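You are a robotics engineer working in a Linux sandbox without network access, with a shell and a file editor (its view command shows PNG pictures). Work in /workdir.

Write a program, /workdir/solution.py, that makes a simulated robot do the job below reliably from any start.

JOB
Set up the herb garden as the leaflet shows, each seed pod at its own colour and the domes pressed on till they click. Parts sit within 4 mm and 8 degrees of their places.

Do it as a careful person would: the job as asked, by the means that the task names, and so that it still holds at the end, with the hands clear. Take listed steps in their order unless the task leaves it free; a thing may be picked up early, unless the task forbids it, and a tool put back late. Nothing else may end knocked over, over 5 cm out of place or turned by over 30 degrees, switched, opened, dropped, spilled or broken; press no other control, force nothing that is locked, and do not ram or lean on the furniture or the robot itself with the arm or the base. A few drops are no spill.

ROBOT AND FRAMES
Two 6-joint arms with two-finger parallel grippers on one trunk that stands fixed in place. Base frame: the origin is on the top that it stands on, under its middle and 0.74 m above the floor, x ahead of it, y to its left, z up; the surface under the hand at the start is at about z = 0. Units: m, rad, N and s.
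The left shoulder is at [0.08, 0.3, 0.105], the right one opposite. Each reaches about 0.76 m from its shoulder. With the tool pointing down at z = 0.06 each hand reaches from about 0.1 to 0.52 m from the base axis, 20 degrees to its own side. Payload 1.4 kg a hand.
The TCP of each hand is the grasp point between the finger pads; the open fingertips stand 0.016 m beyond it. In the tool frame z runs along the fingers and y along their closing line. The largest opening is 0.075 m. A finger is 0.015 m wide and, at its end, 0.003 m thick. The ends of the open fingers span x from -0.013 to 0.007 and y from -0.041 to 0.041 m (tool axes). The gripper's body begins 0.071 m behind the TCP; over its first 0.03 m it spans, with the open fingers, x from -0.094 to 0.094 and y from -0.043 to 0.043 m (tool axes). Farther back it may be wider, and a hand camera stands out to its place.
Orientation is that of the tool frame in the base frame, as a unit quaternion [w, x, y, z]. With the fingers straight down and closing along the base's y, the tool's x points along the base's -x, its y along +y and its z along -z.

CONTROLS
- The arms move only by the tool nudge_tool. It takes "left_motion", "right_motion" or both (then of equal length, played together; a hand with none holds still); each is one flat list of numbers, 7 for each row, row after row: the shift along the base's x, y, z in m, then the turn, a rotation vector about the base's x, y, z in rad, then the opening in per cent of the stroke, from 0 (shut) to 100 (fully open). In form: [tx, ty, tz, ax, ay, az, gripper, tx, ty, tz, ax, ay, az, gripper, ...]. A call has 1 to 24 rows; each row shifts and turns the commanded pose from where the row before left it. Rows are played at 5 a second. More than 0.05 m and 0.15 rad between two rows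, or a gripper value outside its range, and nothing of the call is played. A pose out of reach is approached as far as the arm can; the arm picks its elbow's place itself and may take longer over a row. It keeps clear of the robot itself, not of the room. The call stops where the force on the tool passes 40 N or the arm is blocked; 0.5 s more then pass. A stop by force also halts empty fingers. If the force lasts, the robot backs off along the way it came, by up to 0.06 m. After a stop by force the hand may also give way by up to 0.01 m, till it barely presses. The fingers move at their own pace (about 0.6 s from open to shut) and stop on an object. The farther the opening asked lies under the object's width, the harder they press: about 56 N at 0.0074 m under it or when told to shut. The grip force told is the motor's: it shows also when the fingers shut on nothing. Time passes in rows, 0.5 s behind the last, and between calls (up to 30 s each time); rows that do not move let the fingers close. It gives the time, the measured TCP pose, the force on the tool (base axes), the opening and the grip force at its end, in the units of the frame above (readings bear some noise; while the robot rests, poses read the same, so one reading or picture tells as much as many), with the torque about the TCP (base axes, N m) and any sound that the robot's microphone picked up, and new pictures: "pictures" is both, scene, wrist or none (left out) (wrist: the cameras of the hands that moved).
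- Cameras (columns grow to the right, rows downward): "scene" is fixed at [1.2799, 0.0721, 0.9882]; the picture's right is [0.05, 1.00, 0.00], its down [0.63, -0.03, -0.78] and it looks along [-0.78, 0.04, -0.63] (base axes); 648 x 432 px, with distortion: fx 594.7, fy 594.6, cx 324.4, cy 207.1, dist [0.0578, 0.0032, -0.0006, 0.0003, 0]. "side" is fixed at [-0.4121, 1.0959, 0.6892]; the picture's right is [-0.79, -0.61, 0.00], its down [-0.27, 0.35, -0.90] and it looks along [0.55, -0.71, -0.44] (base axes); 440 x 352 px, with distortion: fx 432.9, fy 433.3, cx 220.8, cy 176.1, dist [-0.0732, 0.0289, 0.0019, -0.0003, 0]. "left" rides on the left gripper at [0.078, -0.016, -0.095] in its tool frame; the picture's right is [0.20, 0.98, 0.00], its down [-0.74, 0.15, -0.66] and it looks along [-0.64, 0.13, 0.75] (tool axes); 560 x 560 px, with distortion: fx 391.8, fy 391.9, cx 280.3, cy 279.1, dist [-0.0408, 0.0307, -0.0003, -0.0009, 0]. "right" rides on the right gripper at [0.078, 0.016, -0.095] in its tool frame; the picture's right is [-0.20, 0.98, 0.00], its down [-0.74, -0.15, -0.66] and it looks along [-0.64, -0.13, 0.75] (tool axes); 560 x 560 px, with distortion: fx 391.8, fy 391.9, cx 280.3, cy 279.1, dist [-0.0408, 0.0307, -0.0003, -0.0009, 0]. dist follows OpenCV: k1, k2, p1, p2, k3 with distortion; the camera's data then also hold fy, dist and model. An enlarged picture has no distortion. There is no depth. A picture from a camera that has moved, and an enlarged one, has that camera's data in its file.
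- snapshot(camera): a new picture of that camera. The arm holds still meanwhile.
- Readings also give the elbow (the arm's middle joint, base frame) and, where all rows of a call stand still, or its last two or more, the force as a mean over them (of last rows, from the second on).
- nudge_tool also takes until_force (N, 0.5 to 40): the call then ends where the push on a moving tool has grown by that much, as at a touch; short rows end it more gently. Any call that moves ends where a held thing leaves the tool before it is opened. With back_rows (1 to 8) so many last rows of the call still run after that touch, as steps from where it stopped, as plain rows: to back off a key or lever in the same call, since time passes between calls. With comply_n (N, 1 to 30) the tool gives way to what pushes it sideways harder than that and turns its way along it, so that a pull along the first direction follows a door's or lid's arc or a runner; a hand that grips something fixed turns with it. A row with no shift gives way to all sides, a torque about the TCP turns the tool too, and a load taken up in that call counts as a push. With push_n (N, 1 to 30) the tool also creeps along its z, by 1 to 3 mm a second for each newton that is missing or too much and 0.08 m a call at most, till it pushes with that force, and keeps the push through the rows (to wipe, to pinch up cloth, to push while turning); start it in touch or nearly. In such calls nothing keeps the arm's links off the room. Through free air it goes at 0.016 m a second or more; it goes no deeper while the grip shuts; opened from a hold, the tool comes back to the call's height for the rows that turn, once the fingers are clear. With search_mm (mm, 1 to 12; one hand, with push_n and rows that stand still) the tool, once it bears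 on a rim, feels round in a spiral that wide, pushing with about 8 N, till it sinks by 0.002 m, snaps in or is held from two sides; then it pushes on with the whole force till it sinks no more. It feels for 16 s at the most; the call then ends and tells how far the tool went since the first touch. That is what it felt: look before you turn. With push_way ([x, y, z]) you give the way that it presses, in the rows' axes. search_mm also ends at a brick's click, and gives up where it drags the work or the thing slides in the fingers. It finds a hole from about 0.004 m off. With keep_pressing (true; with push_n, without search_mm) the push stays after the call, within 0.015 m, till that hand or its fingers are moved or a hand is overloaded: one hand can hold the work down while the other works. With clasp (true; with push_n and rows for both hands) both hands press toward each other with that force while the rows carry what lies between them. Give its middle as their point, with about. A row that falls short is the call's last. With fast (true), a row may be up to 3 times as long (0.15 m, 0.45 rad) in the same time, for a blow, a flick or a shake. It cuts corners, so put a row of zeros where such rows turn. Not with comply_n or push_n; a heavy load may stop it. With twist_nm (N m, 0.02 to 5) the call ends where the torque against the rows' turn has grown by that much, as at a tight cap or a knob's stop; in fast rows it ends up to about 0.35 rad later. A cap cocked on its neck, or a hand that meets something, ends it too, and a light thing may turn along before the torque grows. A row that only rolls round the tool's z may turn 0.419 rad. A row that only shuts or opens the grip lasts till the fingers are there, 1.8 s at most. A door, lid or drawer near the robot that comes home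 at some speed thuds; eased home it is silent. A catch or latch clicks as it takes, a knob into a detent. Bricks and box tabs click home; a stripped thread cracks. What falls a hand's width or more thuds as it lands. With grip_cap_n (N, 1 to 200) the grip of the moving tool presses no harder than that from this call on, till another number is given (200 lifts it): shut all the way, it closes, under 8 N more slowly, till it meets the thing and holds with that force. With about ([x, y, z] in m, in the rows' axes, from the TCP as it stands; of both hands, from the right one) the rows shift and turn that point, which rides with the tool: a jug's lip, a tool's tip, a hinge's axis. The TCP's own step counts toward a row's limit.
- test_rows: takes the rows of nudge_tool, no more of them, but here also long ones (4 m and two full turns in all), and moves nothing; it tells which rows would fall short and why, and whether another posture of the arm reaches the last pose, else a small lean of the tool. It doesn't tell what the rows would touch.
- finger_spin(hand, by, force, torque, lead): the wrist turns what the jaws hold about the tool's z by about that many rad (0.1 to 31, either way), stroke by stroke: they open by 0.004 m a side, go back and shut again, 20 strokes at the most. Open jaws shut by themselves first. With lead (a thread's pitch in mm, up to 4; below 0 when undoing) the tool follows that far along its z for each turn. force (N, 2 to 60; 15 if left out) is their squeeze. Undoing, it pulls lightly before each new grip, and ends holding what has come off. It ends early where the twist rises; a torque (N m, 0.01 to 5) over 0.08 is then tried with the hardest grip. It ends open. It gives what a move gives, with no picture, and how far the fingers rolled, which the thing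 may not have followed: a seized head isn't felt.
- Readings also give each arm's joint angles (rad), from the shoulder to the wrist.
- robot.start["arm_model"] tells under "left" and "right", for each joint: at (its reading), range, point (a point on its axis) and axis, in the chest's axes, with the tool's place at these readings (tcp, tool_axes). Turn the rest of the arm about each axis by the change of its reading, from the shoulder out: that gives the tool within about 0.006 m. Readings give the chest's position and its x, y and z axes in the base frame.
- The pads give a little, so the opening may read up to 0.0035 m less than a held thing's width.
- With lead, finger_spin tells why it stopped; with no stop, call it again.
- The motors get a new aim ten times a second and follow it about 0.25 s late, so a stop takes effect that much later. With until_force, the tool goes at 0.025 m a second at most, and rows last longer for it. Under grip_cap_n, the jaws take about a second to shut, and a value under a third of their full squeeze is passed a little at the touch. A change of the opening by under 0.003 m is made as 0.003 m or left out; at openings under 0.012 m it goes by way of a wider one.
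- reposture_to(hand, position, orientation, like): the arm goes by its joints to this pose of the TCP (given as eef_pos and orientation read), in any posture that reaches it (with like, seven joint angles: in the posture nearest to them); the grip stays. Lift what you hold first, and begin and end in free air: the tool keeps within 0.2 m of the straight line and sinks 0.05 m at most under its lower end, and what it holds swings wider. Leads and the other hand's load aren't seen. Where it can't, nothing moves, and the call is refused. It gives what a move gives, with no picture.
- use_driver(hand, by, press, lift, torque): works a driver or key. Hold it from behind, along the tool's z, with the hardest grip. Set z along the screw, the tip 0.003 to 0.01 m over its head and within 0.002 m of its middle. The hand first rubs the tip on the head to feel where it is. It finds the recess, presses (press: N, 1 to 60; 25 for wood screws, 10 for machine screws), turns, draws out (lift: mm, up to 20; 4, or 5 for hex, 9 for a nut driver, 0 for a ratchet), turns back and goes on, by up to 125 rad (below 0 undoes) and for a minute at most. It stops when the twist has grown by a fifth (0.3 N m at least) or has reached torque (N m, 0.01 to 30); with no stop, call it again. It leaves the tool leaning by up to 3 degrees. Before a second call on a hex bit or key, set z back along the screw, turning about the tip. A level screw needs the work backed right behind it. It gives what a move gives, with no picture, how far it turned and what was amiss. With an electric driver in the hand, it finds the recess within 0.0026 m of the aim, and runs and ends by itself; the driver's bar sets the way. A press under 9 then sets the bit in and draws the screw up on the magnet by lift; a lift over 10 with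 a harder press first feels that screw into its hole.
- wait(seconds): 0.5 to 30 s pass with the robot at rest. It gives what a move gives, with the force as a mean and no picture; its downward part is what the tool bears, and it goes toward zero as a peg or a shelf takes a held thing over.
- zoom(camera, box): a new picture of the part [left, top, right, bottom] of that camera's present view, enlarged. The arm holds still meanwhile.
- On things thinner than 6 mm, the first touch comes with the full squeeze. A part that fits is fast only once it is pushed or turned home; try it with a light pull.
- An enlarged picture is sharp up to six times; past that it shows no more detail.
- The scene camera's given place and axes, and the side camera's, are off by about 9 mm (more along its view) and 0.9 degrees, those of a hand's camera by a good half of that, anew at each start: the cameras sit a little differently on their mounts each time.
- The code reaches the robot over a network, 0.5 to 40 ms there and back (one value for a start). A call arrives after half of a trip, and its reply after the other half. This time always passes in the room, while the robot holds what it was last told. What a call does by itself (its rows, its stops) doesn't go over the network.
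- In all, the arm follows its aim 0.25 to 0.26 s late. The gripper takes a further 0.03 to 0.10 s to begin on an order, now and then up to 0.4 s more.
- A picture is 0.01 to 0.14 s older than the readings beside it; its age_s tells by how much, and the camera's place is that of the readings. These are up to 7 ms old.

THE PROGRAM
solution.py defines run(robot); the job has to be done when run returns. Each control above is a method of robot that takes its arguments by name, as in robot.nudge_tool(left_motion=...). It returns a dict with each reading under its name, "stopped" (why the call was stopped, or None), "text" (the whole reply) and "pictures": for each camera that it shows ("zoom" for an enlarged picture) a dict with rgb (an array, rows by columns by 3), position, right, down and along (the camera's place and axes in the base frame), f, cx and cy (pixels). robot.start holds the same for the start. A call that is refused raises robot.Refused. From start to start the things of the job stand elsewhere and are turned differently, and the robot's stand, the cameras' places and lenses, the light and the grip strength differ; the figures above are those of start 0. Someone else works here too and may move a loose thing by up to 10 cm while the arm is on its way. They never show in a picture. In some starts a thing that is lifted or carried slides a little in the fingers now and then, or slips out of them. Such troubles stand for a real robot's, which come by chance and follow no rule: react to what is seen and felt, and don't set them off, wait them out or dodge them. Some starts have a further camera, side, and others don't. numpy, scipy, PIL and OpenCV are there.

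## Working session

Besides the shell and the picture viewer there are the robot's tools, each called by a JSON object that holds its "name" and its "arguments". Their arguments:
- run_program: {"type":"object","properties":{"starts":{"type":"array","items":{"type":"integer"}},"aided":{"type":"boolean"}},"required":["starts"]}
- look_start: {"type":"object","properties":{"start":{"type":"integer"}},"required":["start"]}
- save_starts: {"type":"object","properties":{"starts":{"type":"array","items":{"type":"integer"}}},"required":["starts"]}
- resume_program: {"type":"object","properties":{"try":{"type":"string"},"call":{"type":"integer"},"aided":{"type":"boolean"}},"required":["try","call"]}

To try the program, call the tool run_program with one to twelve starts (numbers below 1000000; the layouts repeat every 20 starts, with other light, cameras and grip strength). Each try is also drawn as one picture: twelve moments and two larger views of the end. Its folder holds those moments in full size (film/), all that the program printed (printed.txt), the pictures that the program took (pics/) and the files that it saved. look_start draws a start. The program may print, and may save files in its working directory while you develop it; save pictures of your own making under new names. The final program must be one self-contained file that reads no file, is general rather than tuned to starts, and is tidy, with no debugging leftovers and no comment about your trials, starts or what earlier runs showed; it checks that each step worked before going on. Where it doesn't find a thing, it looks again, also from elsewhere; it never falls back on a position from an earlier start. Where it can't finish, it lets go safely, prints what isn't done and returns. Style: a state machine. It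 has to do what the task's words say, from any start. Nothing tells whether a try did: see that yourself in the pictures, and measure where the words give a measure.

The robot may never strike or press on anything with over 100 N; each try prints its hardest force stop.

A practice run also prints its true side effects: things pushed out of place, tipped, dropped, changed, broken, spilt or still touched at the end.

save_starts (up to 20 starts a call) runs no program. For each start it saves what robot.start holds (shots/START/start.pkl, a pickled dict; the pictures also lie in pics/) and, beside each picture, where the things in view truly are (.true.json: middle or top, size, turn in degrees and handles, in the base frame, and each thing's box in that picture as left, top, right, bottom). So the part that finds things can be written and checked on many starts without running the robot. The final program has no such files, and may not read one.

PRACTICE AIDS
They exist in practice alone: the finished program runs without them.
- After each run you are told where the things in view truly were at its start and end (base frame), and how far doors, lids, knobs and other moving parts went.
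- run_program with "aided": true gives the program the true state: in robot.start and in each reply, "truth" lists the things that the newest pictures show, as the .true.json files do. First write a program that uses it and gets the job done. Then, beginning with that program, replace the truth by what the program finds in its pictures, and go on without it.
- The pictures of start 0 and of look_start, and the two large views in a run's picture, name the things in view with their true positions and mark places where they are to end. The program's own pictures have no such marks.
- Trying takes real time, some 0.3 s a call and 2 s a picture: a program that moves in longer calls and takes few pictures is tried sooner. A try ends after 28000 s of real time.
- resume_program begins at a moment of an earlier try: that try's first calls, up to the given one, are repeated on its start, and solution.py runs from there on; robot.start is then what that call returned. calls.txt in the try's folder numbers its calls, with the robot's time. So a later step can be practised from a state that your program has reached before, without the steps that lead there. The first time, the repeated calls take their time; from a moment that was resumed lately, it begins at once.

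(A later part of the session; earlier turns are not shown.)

View /workdir/pics/a.png

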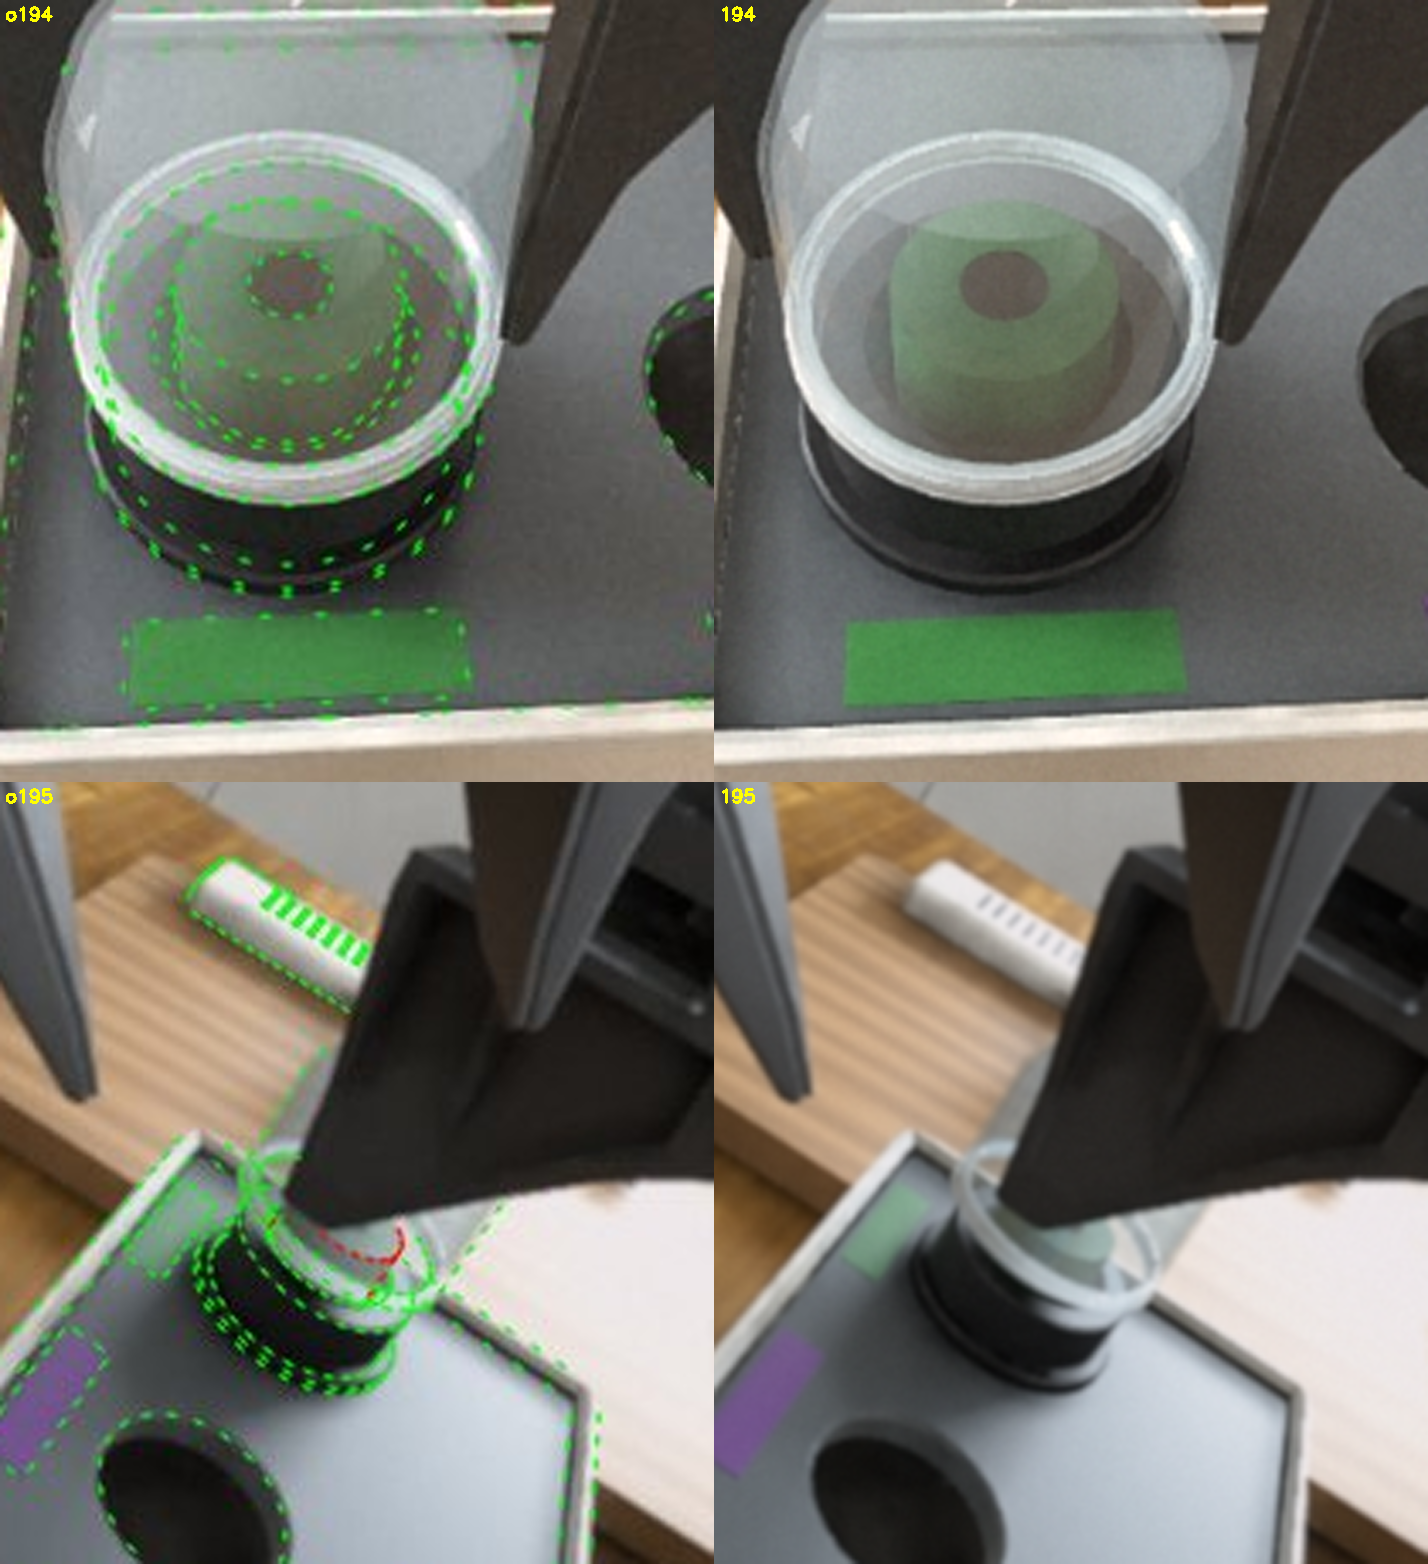

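```bash
cd /workdir && ls && wc -l src/*.py && cat src/a_geometry.py src/b_shapes.py
```

```text
dev
mk.sh
pics
runs
shots
solution.py
src
src_031
src_034
start0
sv
t1.py
   165 src/a_geometry.py
   339 src/b_shapes.py
   172 src/c_filter.py
   388 src/d_vision.py
   281 src/e_arm.py
   165 src/f_plan.py
   275 src/g_world.py
   506 src/h_job.py
  2291 total
"""Sets up the herb garden as its leaflet shows.

The parts are found and followed by fitting their outlines to the pictures. A Kalman filter keeps
their poses together with the errors of the arms and cameras. A state machine (Job) takes the parts
in the leaflet's order, checks every step in the pictures, and repeats or looks again where needed.
"""
import contextlib
import copy
import functools
import itertools
import math
from dataclasses import dataclass
from enum import Enum, auto

import cv2
import numpy as np
from scipy.optimize import linear_sum_assignment
from scipy.spatial import ConvexHull
from scipy.spatial.transform import Rotation

MM = 0.001
DEG = np.pi / 180
X, Y, Z = np.eye(3)


# ----------------------------------------------------------------------------------------------
# Poses: 4x4 matrices. Twists: a shift and a rotation vector.

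def unit(v):
    v = np.asarray(v, float)
    return v / np.maximum(np.linalg.norm(v, axis=-1, keepdims=True), 1e-12)


def skew(v):
    return np.array([[0, -v[2], v[1]], [v[2], 0, -v[0]], [-v[1], v[0], 0]])


def rot(axis, angle):
    k = skew(axis)
    return np.eye(3) + np.sin(angle) * k + (1 - np.cos(angle)) * k @ k


def rotvec(rotation):
    return Rotation.from_matrix(rotation).as_rotvec()


def pose(position=(0, 0, 0), rotation=np.eye(3)):
    result = np.eye(4)
    result[:3, :3], result[:3, 3] = rotation, position
    return result


def inverse(t):
    return pose(-t[:3, :3].T @ t[:3, 3], t[:3, :3].T)


def apply(t, points):
    return np.asarray(points) @ t[:3, :3].T + t[:3, 3]


def raised(t, height):
    return pose(height * Z) @ t


def heading(t):
    return np.arctan2(t[1, 0] - t[0, 1], t[0, 0] + t[1, 1])


def lean(t):
    return np.arccos(np.clip(t[2, 2], -1, 1))


def screw(turn):
    angle, k = max(np.linalg.norm(turn), 1e-4), skew(turn)
    return np.eye(3) + (1 - np.cos(angle)) / angle ** 2 * k + (angle - np.sin(angle)) / angle ** 3 * k @ k


def exp(twist):
    return pose(screw(twist[3:]) @ twist[:3], Rotation.from_rotvec(twist[3:]).as_matrix())


def log(t):
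    turn = rotvec(t[:3, :3])
    return np.r_[np.linalg.solve(screw(turn), t[:3, 3]), turn]


def adjoint(t):
    result = np.zeros((6, 6))
    result[:3, :3] = result[3:, 3:] = t[:3, :3]
    result[:3, 3:] = skew(t[:3, 3]) @ t[:3, :3]
    return result


def spread(shift_mm, turn_deg):
    """Standard deviations of a twist."""
    return np.r_[np.broadcast_to(shift_mm, 3) * MM, np.broadcast_to(turn_deg, 3) * DEG]


# ----------------------------------------------------------------------------------------------
# Kinematics of an arm, in the frame of its own foot. side is +1 for the left arm, -1 for the right.

SIDES = {"left": 1, "right": -1}
SHOULDER = np.array([0.02, 0, 0.105])
UPPER_ARM, FOREARM, WRIST = 0.264, np.array([0.245, 0, 0.06]), 0.074
TOOL = np.array([0.044, 0, 0.1663])
DOWN = np.diag([-1.0, 1, -1])
JOINTS_LOW = np.array([-2.583, -1.536, 0.49, -1.536, 0.035, -2.059])
JOINTS_HIGH = np.array([3.019, 2.059, 2.52, 1.536, 3.107, 2.059])


def foot(side):
    return pose((0.06, 0.3 * side, 0))


def forward(side, q):
    """The tool's pose, a point on each joint's axis, and the axes."""
    swing = rot(Z, -side * q[0])
    shoulder = swing @ SHOULDER
    elbow = shoulder + swing @ rot(Y, q[1]) @ Z * UPPER_ARM
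    wrist = elbow + swing @ rot(Y, q[1] + q[2] - np.pi / 2) @ FOREARM
    pitch = swing @ rot(Y, q[1] + q[2] + q[3] - np.pi)
    knuckle = wrist - pitch @ Z * WRIST
    tool = pitch @ rot(X, side * (q[4] - np.pi / 2)) @ rot(Z, side * q[5]) @ DOWN
    points = np.array([np.zeros(3), shoulder, elbow, wrist, knuckle, knuckle])
    axes = np.array([-side * Z, swing @ Y, swing @ Y, swing @ Y, side * pitch @ X, -side * tool @ Z])
    return pose(knuckle + tool @ TOOL, tool), points, axes


def joint_twists(side, q):
    _, points, axes = forward(side, q)
    return np.hstack([np.cross(points, axes), axes]).T


def tool_slopes(side, q):
    """How the tool's position changes with each joint."""
    return (adjoint(pose(-forward(side, q)[0][:3, 3])) @ joint_twists(side, q))[:3]


def backward(side, tool):
    """The joint angles for a pose of the tool, or None if it is too far."""
    knuckle = tool[:3, 3] - tool[:3, :3] @ TOOL
    swing = np.arctan2(knuckle[1], knuckle[0])
    m = rot(Z, -swing) @ tool[:3, :3] @ DOWN
    pitch = np.arctan2(m[0, 2], m[2, 2])
    out = np.hypot(*knuckle[:2]) - SHOULDER[0] + WRIST * np.sin(pitch)
    up = knuckle[2] - SHOULDER[2] + WRIST * np.cos(pitch)
    a, b, d = UPPER_ARM, np.linalg.norm(FOREARM), np.hypot(out, up)
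    if not 0.05 < d < a + b:
        return None
    shoulder = np.arctan2(out, up) - np.arccos((a * a + d * d - b * b) / (2 * a * d))
    elbow = np.pi - np.arccos((a * a + b * b - d * d) / (2 * a * b)) + np.arctan2(FOREARM[2], FOREARM[0])
    return np.array([-side * swing, shoulder, elbow, pitch + np.pi - shoulder - elbow,
                     np.pi / 2 - side * np.arcsin(m[1, 2]), side * np.arctan2(m[1, 0], m[1, 1])])


def margin(q):
    """How far the joints stay from their limits."""
    return -1.0 if q is None else min((q - JOINTS_LOW).min(), (JOINTS_HIGH - q).min())


def pointing(azimuth, tilt):
    """The tool's rotation with the fingers tilted from straight down toward an azimuth."""
    return rot(Z, azimuth) @ rot(Y, -tilt) @ DOWN


# ----------------------------------------------------------------------------------------------
# Shapes, in millimetres: x runs from front to back, y along the garden, z up from the underside.

POD_COLOURS = ("green", "purple", "yellow", "pink")
POT_HOLES = [(-16, y) for y in (96, 32, -32, -96)]
GAUGE_HOLE, CRADLE, SOCKET = (31, -85), (28.5, 64.2), (71.6, 0)
LABEL_X = -46.6
TRAY_DEPTH = 12 * MM


class Shape:
    """The edges that pictures show of a thing, spots of known colour, and convex solids."""

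    def __init__(self, clear=False):
        self.clear = clear
        self.edges = np.zeros((0, 15))    # centre, tangent, both faces' normals, rounding, two weights
        self.flanks = np.zeros((0, 8))    # axis x, y, radius, z, normal r, z, side, weight
        self.spots = np.zeros((0, 6))     # point, normal
        self.colours = []
        self.solids = []                  # each a list of planes

    def edge(self, points, tangents, a, b, rounding, weight, crease):
        """weight counts where the edge is an outline, crease times as much where both faces show."""
        count = len(points)
        tangents, a, b = (np.broadcast_to(v, (count, 3)) for v in (tangents, a, b))
        centres = points - rounding * (a + b) / (1 + a[0] @ b[0])
        extras = np.tile([rounding * MM, weight, weight * crease], (count, 1))
        self.edges = np.vstack([self.edges, np.hstack([centres * MM, tangents, a, b, extras])])

    def line(self, p, q, count, a=Z, b=None, rounding=0.0, weight=1.0, crease=1.0):
        p, q = np.array(p, float), np.array(q, float)
        points = p + (q - p) * (np.arange(count)[:, None] + 0.5) / count
        self.edge(points, unit(q - p), unit(a), unit(a if b is None else b), rounding, weight, crease)

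    def frame(self, corners, counts, normal=Z, weight=1.0):
        for p, q, count in zip(corners, corners[1:] + corners[:1], counts * 2):
            self.line(p, q, count, normal, weight=weight)

    def rectangle(self, at, half, z, counts, weight=1.0):
        signs = ((1, 1), (-1, 1), (-1, -1), (1, -1))
        self.frame([(at[0] + i * half[0], at[1] + j * half[1], z) for i, j in signs], counts, Z, weight)

    def ring(self, radius, z, count, at=(0, 0), a=(0, 1), b=None, weight=1.0, crease=1.0):
        """a and b are the faces' normals as (outward, upward)."""
        angles = np.arange(count) * 2 * np.pi / count
        out = np.column_stack([np.cos(angles), np.sin(angles), np.zeros(count)])
        a, b = (out * n[0] + Z * n[1] for n in (unit(a), unit(a if b is None else b)))
        self.edge(out * radius + [*at, z], np.cross(Z, out), a, b, 0.0, weight, crease)

    def spot(self, colour, points, normal=Z):
        points = np.array(points, float)
        self.spots = np.vstack([self.spots, np.hstack([points * MM, np.broadcast_to(normal, points.shape)])])
        self.colours += [colour] * len(points)

    def band(self, colour, radius, z, at=(0, 0), on_top=False):
        out = np.array([rot(Z, k * np.pi / 3) @ X for k in range(6)])
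        self.spot(colour, out * radius + [*at, z], Z if on_top else out)

    def solid(self, points):
        planes = ConvexHull(np.array(points, float) * MM).equations
        self.solids.append(np.unique(planes.round(7), axis=0))

    def block(self, low, high):
        self.solid(list(itertools.product(*zip(low, high))))

    def cone(self, r0, z0, r1, z1, at=(0, 0)):
        self.solid([rot(Z, k * np.pi / 6) @ X * r + [*at, z] for k in range(12) for r, z in ((r0, z0), (r1, z1))])

    def box(self, low, high, counts, rounding=0.0, corner=None, crease=0.5, foot=True, hollow=False):
        """A box with its edges; corner is the rounding of the upright ones."""
        ends, corner = np.array([low, high], float), rounding if corner is None else corner
        if not hollow:
            self.block(*(ends + 0.3 * np.array([[1], [-1]]) * [max(rounding, corner), max(rounding, corner), rounding]))
        for i, u, v in itertools.product(range(3), (0, 1), (0, 1)):
            j, k = (i + 1) % 3, (i + 2) % 3
            p, inset = np.zeros(3), rounding if i == 2 else corner
            p[i], p[j], p[k] = ends[0, i] + inset, ends[u, j], ends[v, k]
            q = p.copy()
            q[i] = ends[1, i] - inset
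            if counts[i] and (i == 2 or foot or p[2] > low[2]):
                self.line(p, q, counts[i], np.eye(3)[j] * (2 * u - 1), np.eye(3)[k] * (2 * v - 1),
                          corner if i == 2 else rounding, crease=crease)

    def lathe(self, profile, count, at=(0, 0)):
        """A round thing from rows of radius, height and the weight of the ring there."""
        profile = np.array(profile, float)
        steps = np.diff(profile[:, :2], axis=0)
        normals = unit(steps[:, ::-1] * [1, -1])
        for (r, z, weight), a, b in zip(profile[1:-1], normals, normals[1:]):
            if weight:
                self.ring(r, z, count, at, a, b, weight)
        for start, step, normal in zip(profile, steps, normals):
            samples = round(np.linalg.norm(step) / 5) if normal[0] > 0.2 else 0
            for k, side in itertools.product(range(samples), (1, -1)):
                place = np.r_[at, start[:2] + step * (k + 0.5) / samples] * MM
                self.flanks = np.vstack([self.flanks, [*place, *normal, side, 1.0]])

    def outline(self, eye):
        """Points, tangents and weights of the edges as seen from an eye, or from each of many."""
        eye = eye[..., None, :]
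        centre, tangent, a, b = (self.edges[:, k:k + 3] for k in (0, 3, 6, 9))
        sight, between = unit(eye - centre), unit(a + b)
        sees_a, sees_b = (sight * a).sum(-1) > 0.03, (sight * b).sum(-1) > 0.03
        grazing = unit(np.cross(tangent, sight))
        grazing *= np.sign((grazing * between).sum(-1, keepdims=True))
        points = centre + self.edges[:, 12:13] * np.where((sees_a & sees_b)[..., None], between, grazing)
        weights = np.where(sees_a & sees_b, self.edges[:, 14], (sees_a | sees_b) * self.edges[:, 13])
        x, y, r, z, out, up, side, weight = self.flanks.T
        dx, dy = eye[..., 0] - x, eye[..., 1] - y
        cosine = (r - up * (eye[..., 2] - z) / out) / np.maximum(np.hypot(dx, dy), 1e-9)
        angle = np.arctan2(dy, dx) + side * np.arccos(np.clip(cosine, -1, 1))
        c, s, zero = np.cos(angle), np.sin(angle), 0 * angle
        return (np.concatenate([points, np.stack([x + r * c, y + r * s, z + zero], -1)], -2),
                np.concatenate([tangent + 0 * points, np.stack([-up * c, -up * s, out + zero], -1)], -2),
                np.concatenate([weights, weight * (np.abs(cosine) < 1)], -1))

    def facing(self, eye):
        return (unit(eye[..., None, :] - self.spots[:, :3]) * self.spots[:, 3:]).sum(-1) > 0.3

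    def thinned(self, count):
        """The same shape with about so many of its edge points."""
        every = max(1, round((len(self.edges) + len(self.flanks)) / count))
        result = copy.copy(self)
        result.edges, result.flanks = self.edges[::every], self.flanks[::1 if every < 3 else 3]
        return result

    def points(self):
        return self.outline(X + Y)[0]

    def extent(self):
        """The middle of the shape and the radius that holds it."""
        points = self.points()
        middle = (points.min(0) + points.max(0)) / 2
        return middle, np.linalg.norm(points - middle, axis=1).max()


def tank_shape():
    s = Shape()
    w, length, rim = 57.5, 133.2, 76
    s.box((-w, -length, 0), (w, length, rim), (14, 30, 8), corner=7, crease=0, hollow=True)
    for g in (1, -1):
        s.block((g * w, -length + 3, 0), (g * (w - 3), length - 3, rim))
        s.block((-w + 3, g * length, 0), (w - 3, g * (length - 3), rim))
        s.line((g * (w - 2.9), 8 - length, rim), (g * (w - 2.9), length - 8, rim), 20, Z, -g * X, crease=0)
        s.line((8 - w, g * (length - 2.9), rim), (w - 8, g * (length - 2.9), rim), 10, Z, -g * Y, crease=0)
        s.spot("white", [(g * w, y, z) for y in (-110, 110) for z in (20, 58)], g * X)
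        s.spot("white", [(x, g * length, z) for x in (-35, 35) for z in (20, 58)], g * Y)
        s.spot("white", [(g * (w - 3), y, 60) for y in (-110, 110)], -g * X)
        s.spot("not white", [(g * (w + 22), y, 0) for y in (-110, -60, 60, 110)], unit(g * X + 0.4 * Z))
        s.spot("not white", [(x, g * (length + 22), 0) for x in (-35, 35)], unit(g * Y + 0.4 * Z))
    low, high = (SOCKET[0] - 14.1, -20.2, 0), (SOCKET[0] + 14.1, 20.2, 105)
    s.box(low, high, (6, 8, 14), 1, 3, crease=0.2)
    s.rectangle(SOCKET, (8.7, 13.7), 105, (5, 7))
    s.spot("white", [(high[0], 0, z) for z in (30, 60, 90)], X)
    s.spot("white", [(low[0], y, 92) for y in (-10, 10)], -X)
    s.frame([(-w, 54.8, 27.5), (-w, -54.8, 27.5), (-w, -54.8, 50.9), (-w, 54.8, 50.9)], (14, 4), -X)
    s.spot("black", [(-w, y, 44) for y in (-48, -17, 17, 48)], -X)
    s.rectangle(CRADLE, (19, 25), 15, (6, 8), 0.4)
    return s


def deck_shape():
    s = Shape()
    s.box((-53, -128.5, 0), (53, 128.5, 5), (12, 26, 0), corner=2)
    for x, y in POT_HOLES:
        s.ring(17.7, 5, 20, (x, y))
        s.rectangle((LABEL_X, y), (4.8, 18.2), 5, (2, 6))
        s.spot("label", [(LABEL_X, y + d, 5) for d in (-10, 0, 10)])
        s.spot("slate", [(44, y, 5), (10, y + 16, 5)])
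    s.ring(8.1, 5, 12, GAUGE_HOLE)
    s.box((18.1, -21.6, 5), (27.9, 21.6, 28), (1, 6, 4), 2, crease=0.3, foot=False)
    return s


def lamp_shape():
    s = Shape()
    s.box((-13.1, -18.2, 0), (13.1, 18.2, 34), (6, 8, 6), 0.5, 3, crease=0.3)
    s.box((-64, -14.2, 0), (-13, 14.2, 16.5), (10, 0, 0), 2.7, crease=0.2)
    s.box((-111.9, -118, 0), (-63.6, 118, 18.2), (8, 32, 2), 4.5, 3, crease=0)
    for side, k in itertools.product((1, -1), range(8)):
        s.rectangle((-87.65, 1 + side * (32.1 + 8 * k)), (12.65, 1), 18.2, (2, 1), 0.5)
    s.spot("white", [(x, y, 18.2) for x in (-105, -70) for y in (-108, -65, -20, 20, 65, 108)])
    s.spot("white", [(-55, 0, 16.5), (-40, 0, 16.5), (-25, 0, 16.5), (0, 10, 34), (0, -10, 34)])
    s.spot("not white", [(x, y, 0) for x in (-140, -38) for y in (-100, -50, 50, 100)])
    return s


def pump_shape():
    s = Shape()
    s.box((-15, -20, 0), (15, 20, 27.5), (7, 9, 6), 1)
    s.lathe([(0, 27.5, 0), (5.9, 27.5, 1), (5.9, 54, 1), (0, 54, 0)], 12)
    s.cone(5.9, 27.5, 5.9, 54)
    s.band("blue", 5.9, 44)
    s.band("blue", 2.5, 54, on_top=True)
    s.spot("black", [(x, y, 27.5) for x in (-10, 10) for y in (-15, 15)])
    for g in (1, -1):
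        s.spot("black", [(g * 15, y, 6) for y in (-14, 14)], g * X)
        s.spot("black", [(x, g * 20, 12) for x in (-9, 9)], g * Y)
    return s


def gauge_shape():
    s = Shape()
    s.lathe([(0, 0, 0), (7.8, 0, 1), (7.8, 50.2, 0), (12.4, 50.2, 1), (12.4, 65.9, 0), (10.2, 69, 1), (0, 69, 0)], 20)
    s.cone(7.8, 0, 7.8, 50.2)
    s.cone(12.4, 50.2, 12.4, 67)
    for z in (55, 61):
        s.band("blue", 12.4, z)
    s.band("blue", 7, 69, on_top=True)
    return s


def pot_shape():
    s = Shape()
    s.lathe([(0, 0, 0), (11.7, 0, 1), (17.2, 42.5, 0), (23.8, 42.5, 1), (23.8, 44, 0.5), (21, 44, 0.4),
             (21, 57.1, 0.6), (20.1, 58, 0), (15, 58, 0.5), (12.9, 56, 0.7), (12.9, 50, 0)], 28)
    s.cone(11.7, 0, 17.2, 42.5)
    s.cone(23.8, 42.2, 23.8, 44)
    s.cone(21, 44, 21, 56)
    s.band("black", 18, 58, on_top=True)
    for z in (47, 51, 55):
        s.band("black", 21, z)
    return s


def pod_shape(colour):
    s = Shape()
    s.lathe([(0, 0, 0), (8.5, 0, 1), (12.6, 45.5, 1), (12.6, 64, 1), (0, 64, 0)], 22)
    s.ring(4.5, 64, 10)
    s.cone(8.5, 0, 12.6, 45.5)
    s.cone(12.6, 45.5, 12.6, 64)
    for z in (56.5, 60.5):
        s.band(colour, 12.6, z)
    s.band(colour, 8.5, 64, on_top=True)
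    return s


def dome_shape():
    s = Shape(clear=True)
    s.lathe([(0, 0, 0), (24, 0, 1), (24, 26.9, 0), (20.8, 37, 0), (12.3, 41, 0), (0, 42, 0)], 32)
    s.ring(20.9, 1.6, 32, a=(0, 1), b=(-1, 0))
    s.cone(24, 0, 24, 27)
    s.cone(24, 27, 17, 41)
    return s


def post_shape():
    s = Shape()
    s.box((-7, -12, 0), (7, 12, 145), (6, 10, 14), 1, crease=0.8)
    return s


def gripper_shape(width):
    """The fingers as their own camera sees them, and the solids of the hand, in tool axes."""
    s = Shape()
    for g in (1, -1):
        def at(x, y, z):
            return np.array([x, g * (width / MM / 2 + y), z])
        tip, tip_out, knee = at(5.95, 0, 16.9), at(5.95, 3.25, 16.9), at(-7.4, 0, 14.3)
        far, near, bend, root = at(-72, 3.3, -60), at(7.2, 2.3, -40), at(6.85, 7.5, -11.4), at(7, 22.9, -48.9)
        s.line(knee, far, 24, -g * Y, (-0.8, 0, 0.6))
        s.line(tip, near, 16, -g * Y, (1, 0, 0.1), crease=0.3)
        s.line(tip_out, bend, 10, (1, 0, 0.1))
        s.line(bend, root, 20, (1, 0, 0.1))
        s.line(tip, tip_out, 3, (1, 0, 0.1), weight=2)
        s.line(tip + (knee - tip) * 0.4, knee, 5, -g * Y, (-0.6, 0, 0.8))
        s.solid([tip, tip_out, knee, knee + g * 3 * Y, bend, at(7, 0, -11), at(-30, 1, -11), at(-30, 7.5, -11)])
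        s.solid([bend, at(7, 0, -11), at(-30, 1, -11), at(-30, 7.5, -11), far, root, at(7, 2, -60), at(-72, 30, -60)])
    s.block((-90, -width / MM / 2 - 40, -90), (14, width / MM / 2 + 40, -50))
    s.block((-85, -40, -260), (-5, 40, -90))
    return s


@dataclass
class Grip:
    point: tuple                                  # of the part: between the pads, level with the fingertips
    width: float
    azimuths: tuple = tuple(range(0, 360, 15))    # in the part's frame, toward which the fingers may tilt


@dataclass
class Kind:
    """What there is to know about a kind of part, in millimetres, degrees and newtons."""
    shape: Shape
    convincing: float         # the share of its outline that a good fit bears out, at the least
    grips: tuple = ()
    squeeze: float = 0.0
    depth: float = 0.0        # how far it sinks into its seat
    hover: float = 0.0        # how high over its seat it arrives
    push: float = 0.0
    top: tuple = ()           # where a fingertip may press it home
    snug: float = 0.0         # from this height over its seat only the fingertip takes it home
    tumbles: tuple = ()       # rotation vectors of the attitudes in which it may lie after a fall
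    headings: float = 0.0     # the turn after which it looks the same again; 0 for a round thing
    hides_seat: bool = False  # from the camera of the hand that holds it
    clicks: bool = False
    count: int = 1
    large: bool = False
    flat: bool = False        # whether it waits on a flat top rather than in a hole

    def turnable(self, turn):
        """Whether it fits its seat just as well when turned by this much."""
        return not self.headings or turn == 0

    def doubt(self, held, on_table):
        """How far it may have slid or been shifted and still be followed."""
        if self.large:
            return spread((5, 5, 3 if held else 1), (0.3, 0.3, 3) if on_table else 3)
        return spread((2, 2, 3.5) if held else (4, 4, 1.5), np.array([1, 1, bool(self.headings) or 0.02]) * (7 if held else 5))

    def rests(self):
        """Its poses when it has tumbled, with its middle over the origin of a level top."""
        turned = [exp(np.r_[0, 0, 0, tumble] * DEG) @ pose(-self.shape.extent()[0]) for tumble in self.tumbles]
        return [raised(turn, -apply(turn, self.shape.points())[:, 2].min()) for turn in turned]


KINDS = {
    **{colour + " pod": Kind(pod_shape(colour), 0.55, (Grip((0, 0, 56), 25.2),), squeeze=7, depth=48, hover=65, push=4,
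                             top=(0, 0, 64), tumbles=((0, 85, 0),)) for colour in POD_COLOURS},
    "gauge": Kind(gauge_shape(), 0.5, (Grip((0, 0, 55), 24.8),), squeeze=10, depth=50.2, hover=68, push=6,
                  top=(0, 0, 69), tumbles=((0, 85, 0),)),
    "pump": Kind(pump_shape(), 0.5, (Grip((0, 0, 36), 11.8),), squeeze=20, depth=8.5, hover=85, push=8,
                 top=(0, 0, 54), tumbles=((0, 90, 0), (90, 0, 0)), headings=np.pi, flat=True),
    "pot": Kind(pot_shape(), 0.42, (Grip((0, 0, 48.5), 42),), squeeze=7, depth=42.5, hover=60, push=4,
                top=(-18, 0, 58), tumbles=((0, 74, 0), (0, 180, 0)), count=4),
    "tank": Kind(tank_shape(), 0.5, headings=2 * np.pi, large=True, flat=True),
    "deck": Kind(deck_shape(), 0.5, (Grip((23, 0, 9.5), 9.8, (90, 270)),), squeeze=40, depth=9, hover=48, push=8,
                 top=(5, 0, 5), headings=2 * np.pi, large=True, flat=True),
    "lamp": Kind(lamp_shape(), 0.5, (Grip((-45, 0, 3.5), 28.8, (0, 180)),), squeeze=40, depth=29, hover=48, push=6,
                 top=(0, 0, 34), snug=14, headings=2 * np.pi, hides_seat=True, large=True, flat=True),
    "dome": Kind(dome_shape(), 0.7, (Grip((0, 0, 11), 48),), squeeze=8, depth=12, hover=40, push=4,
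                 top=(0, 0, 42), tumbles=((0, 180, 0), (0, 90, 0)), snug=7.5, clicks=True, count=4, flat=True),
    "post": Kind(post_shape(), 0.5, tuple(Grip((0, 0, height), width, azimuths) for height in (58, 77)
                                          for width, azimuths in ((24, (0, 180)), (14, (90, 270)))),
                 squeeze=25, depth=40, hover=58, push=10, top=(0, 0, 145), tumbles=((0, 90, 0), (90, 0, 0)),
                 headings=np.pi),
}
```

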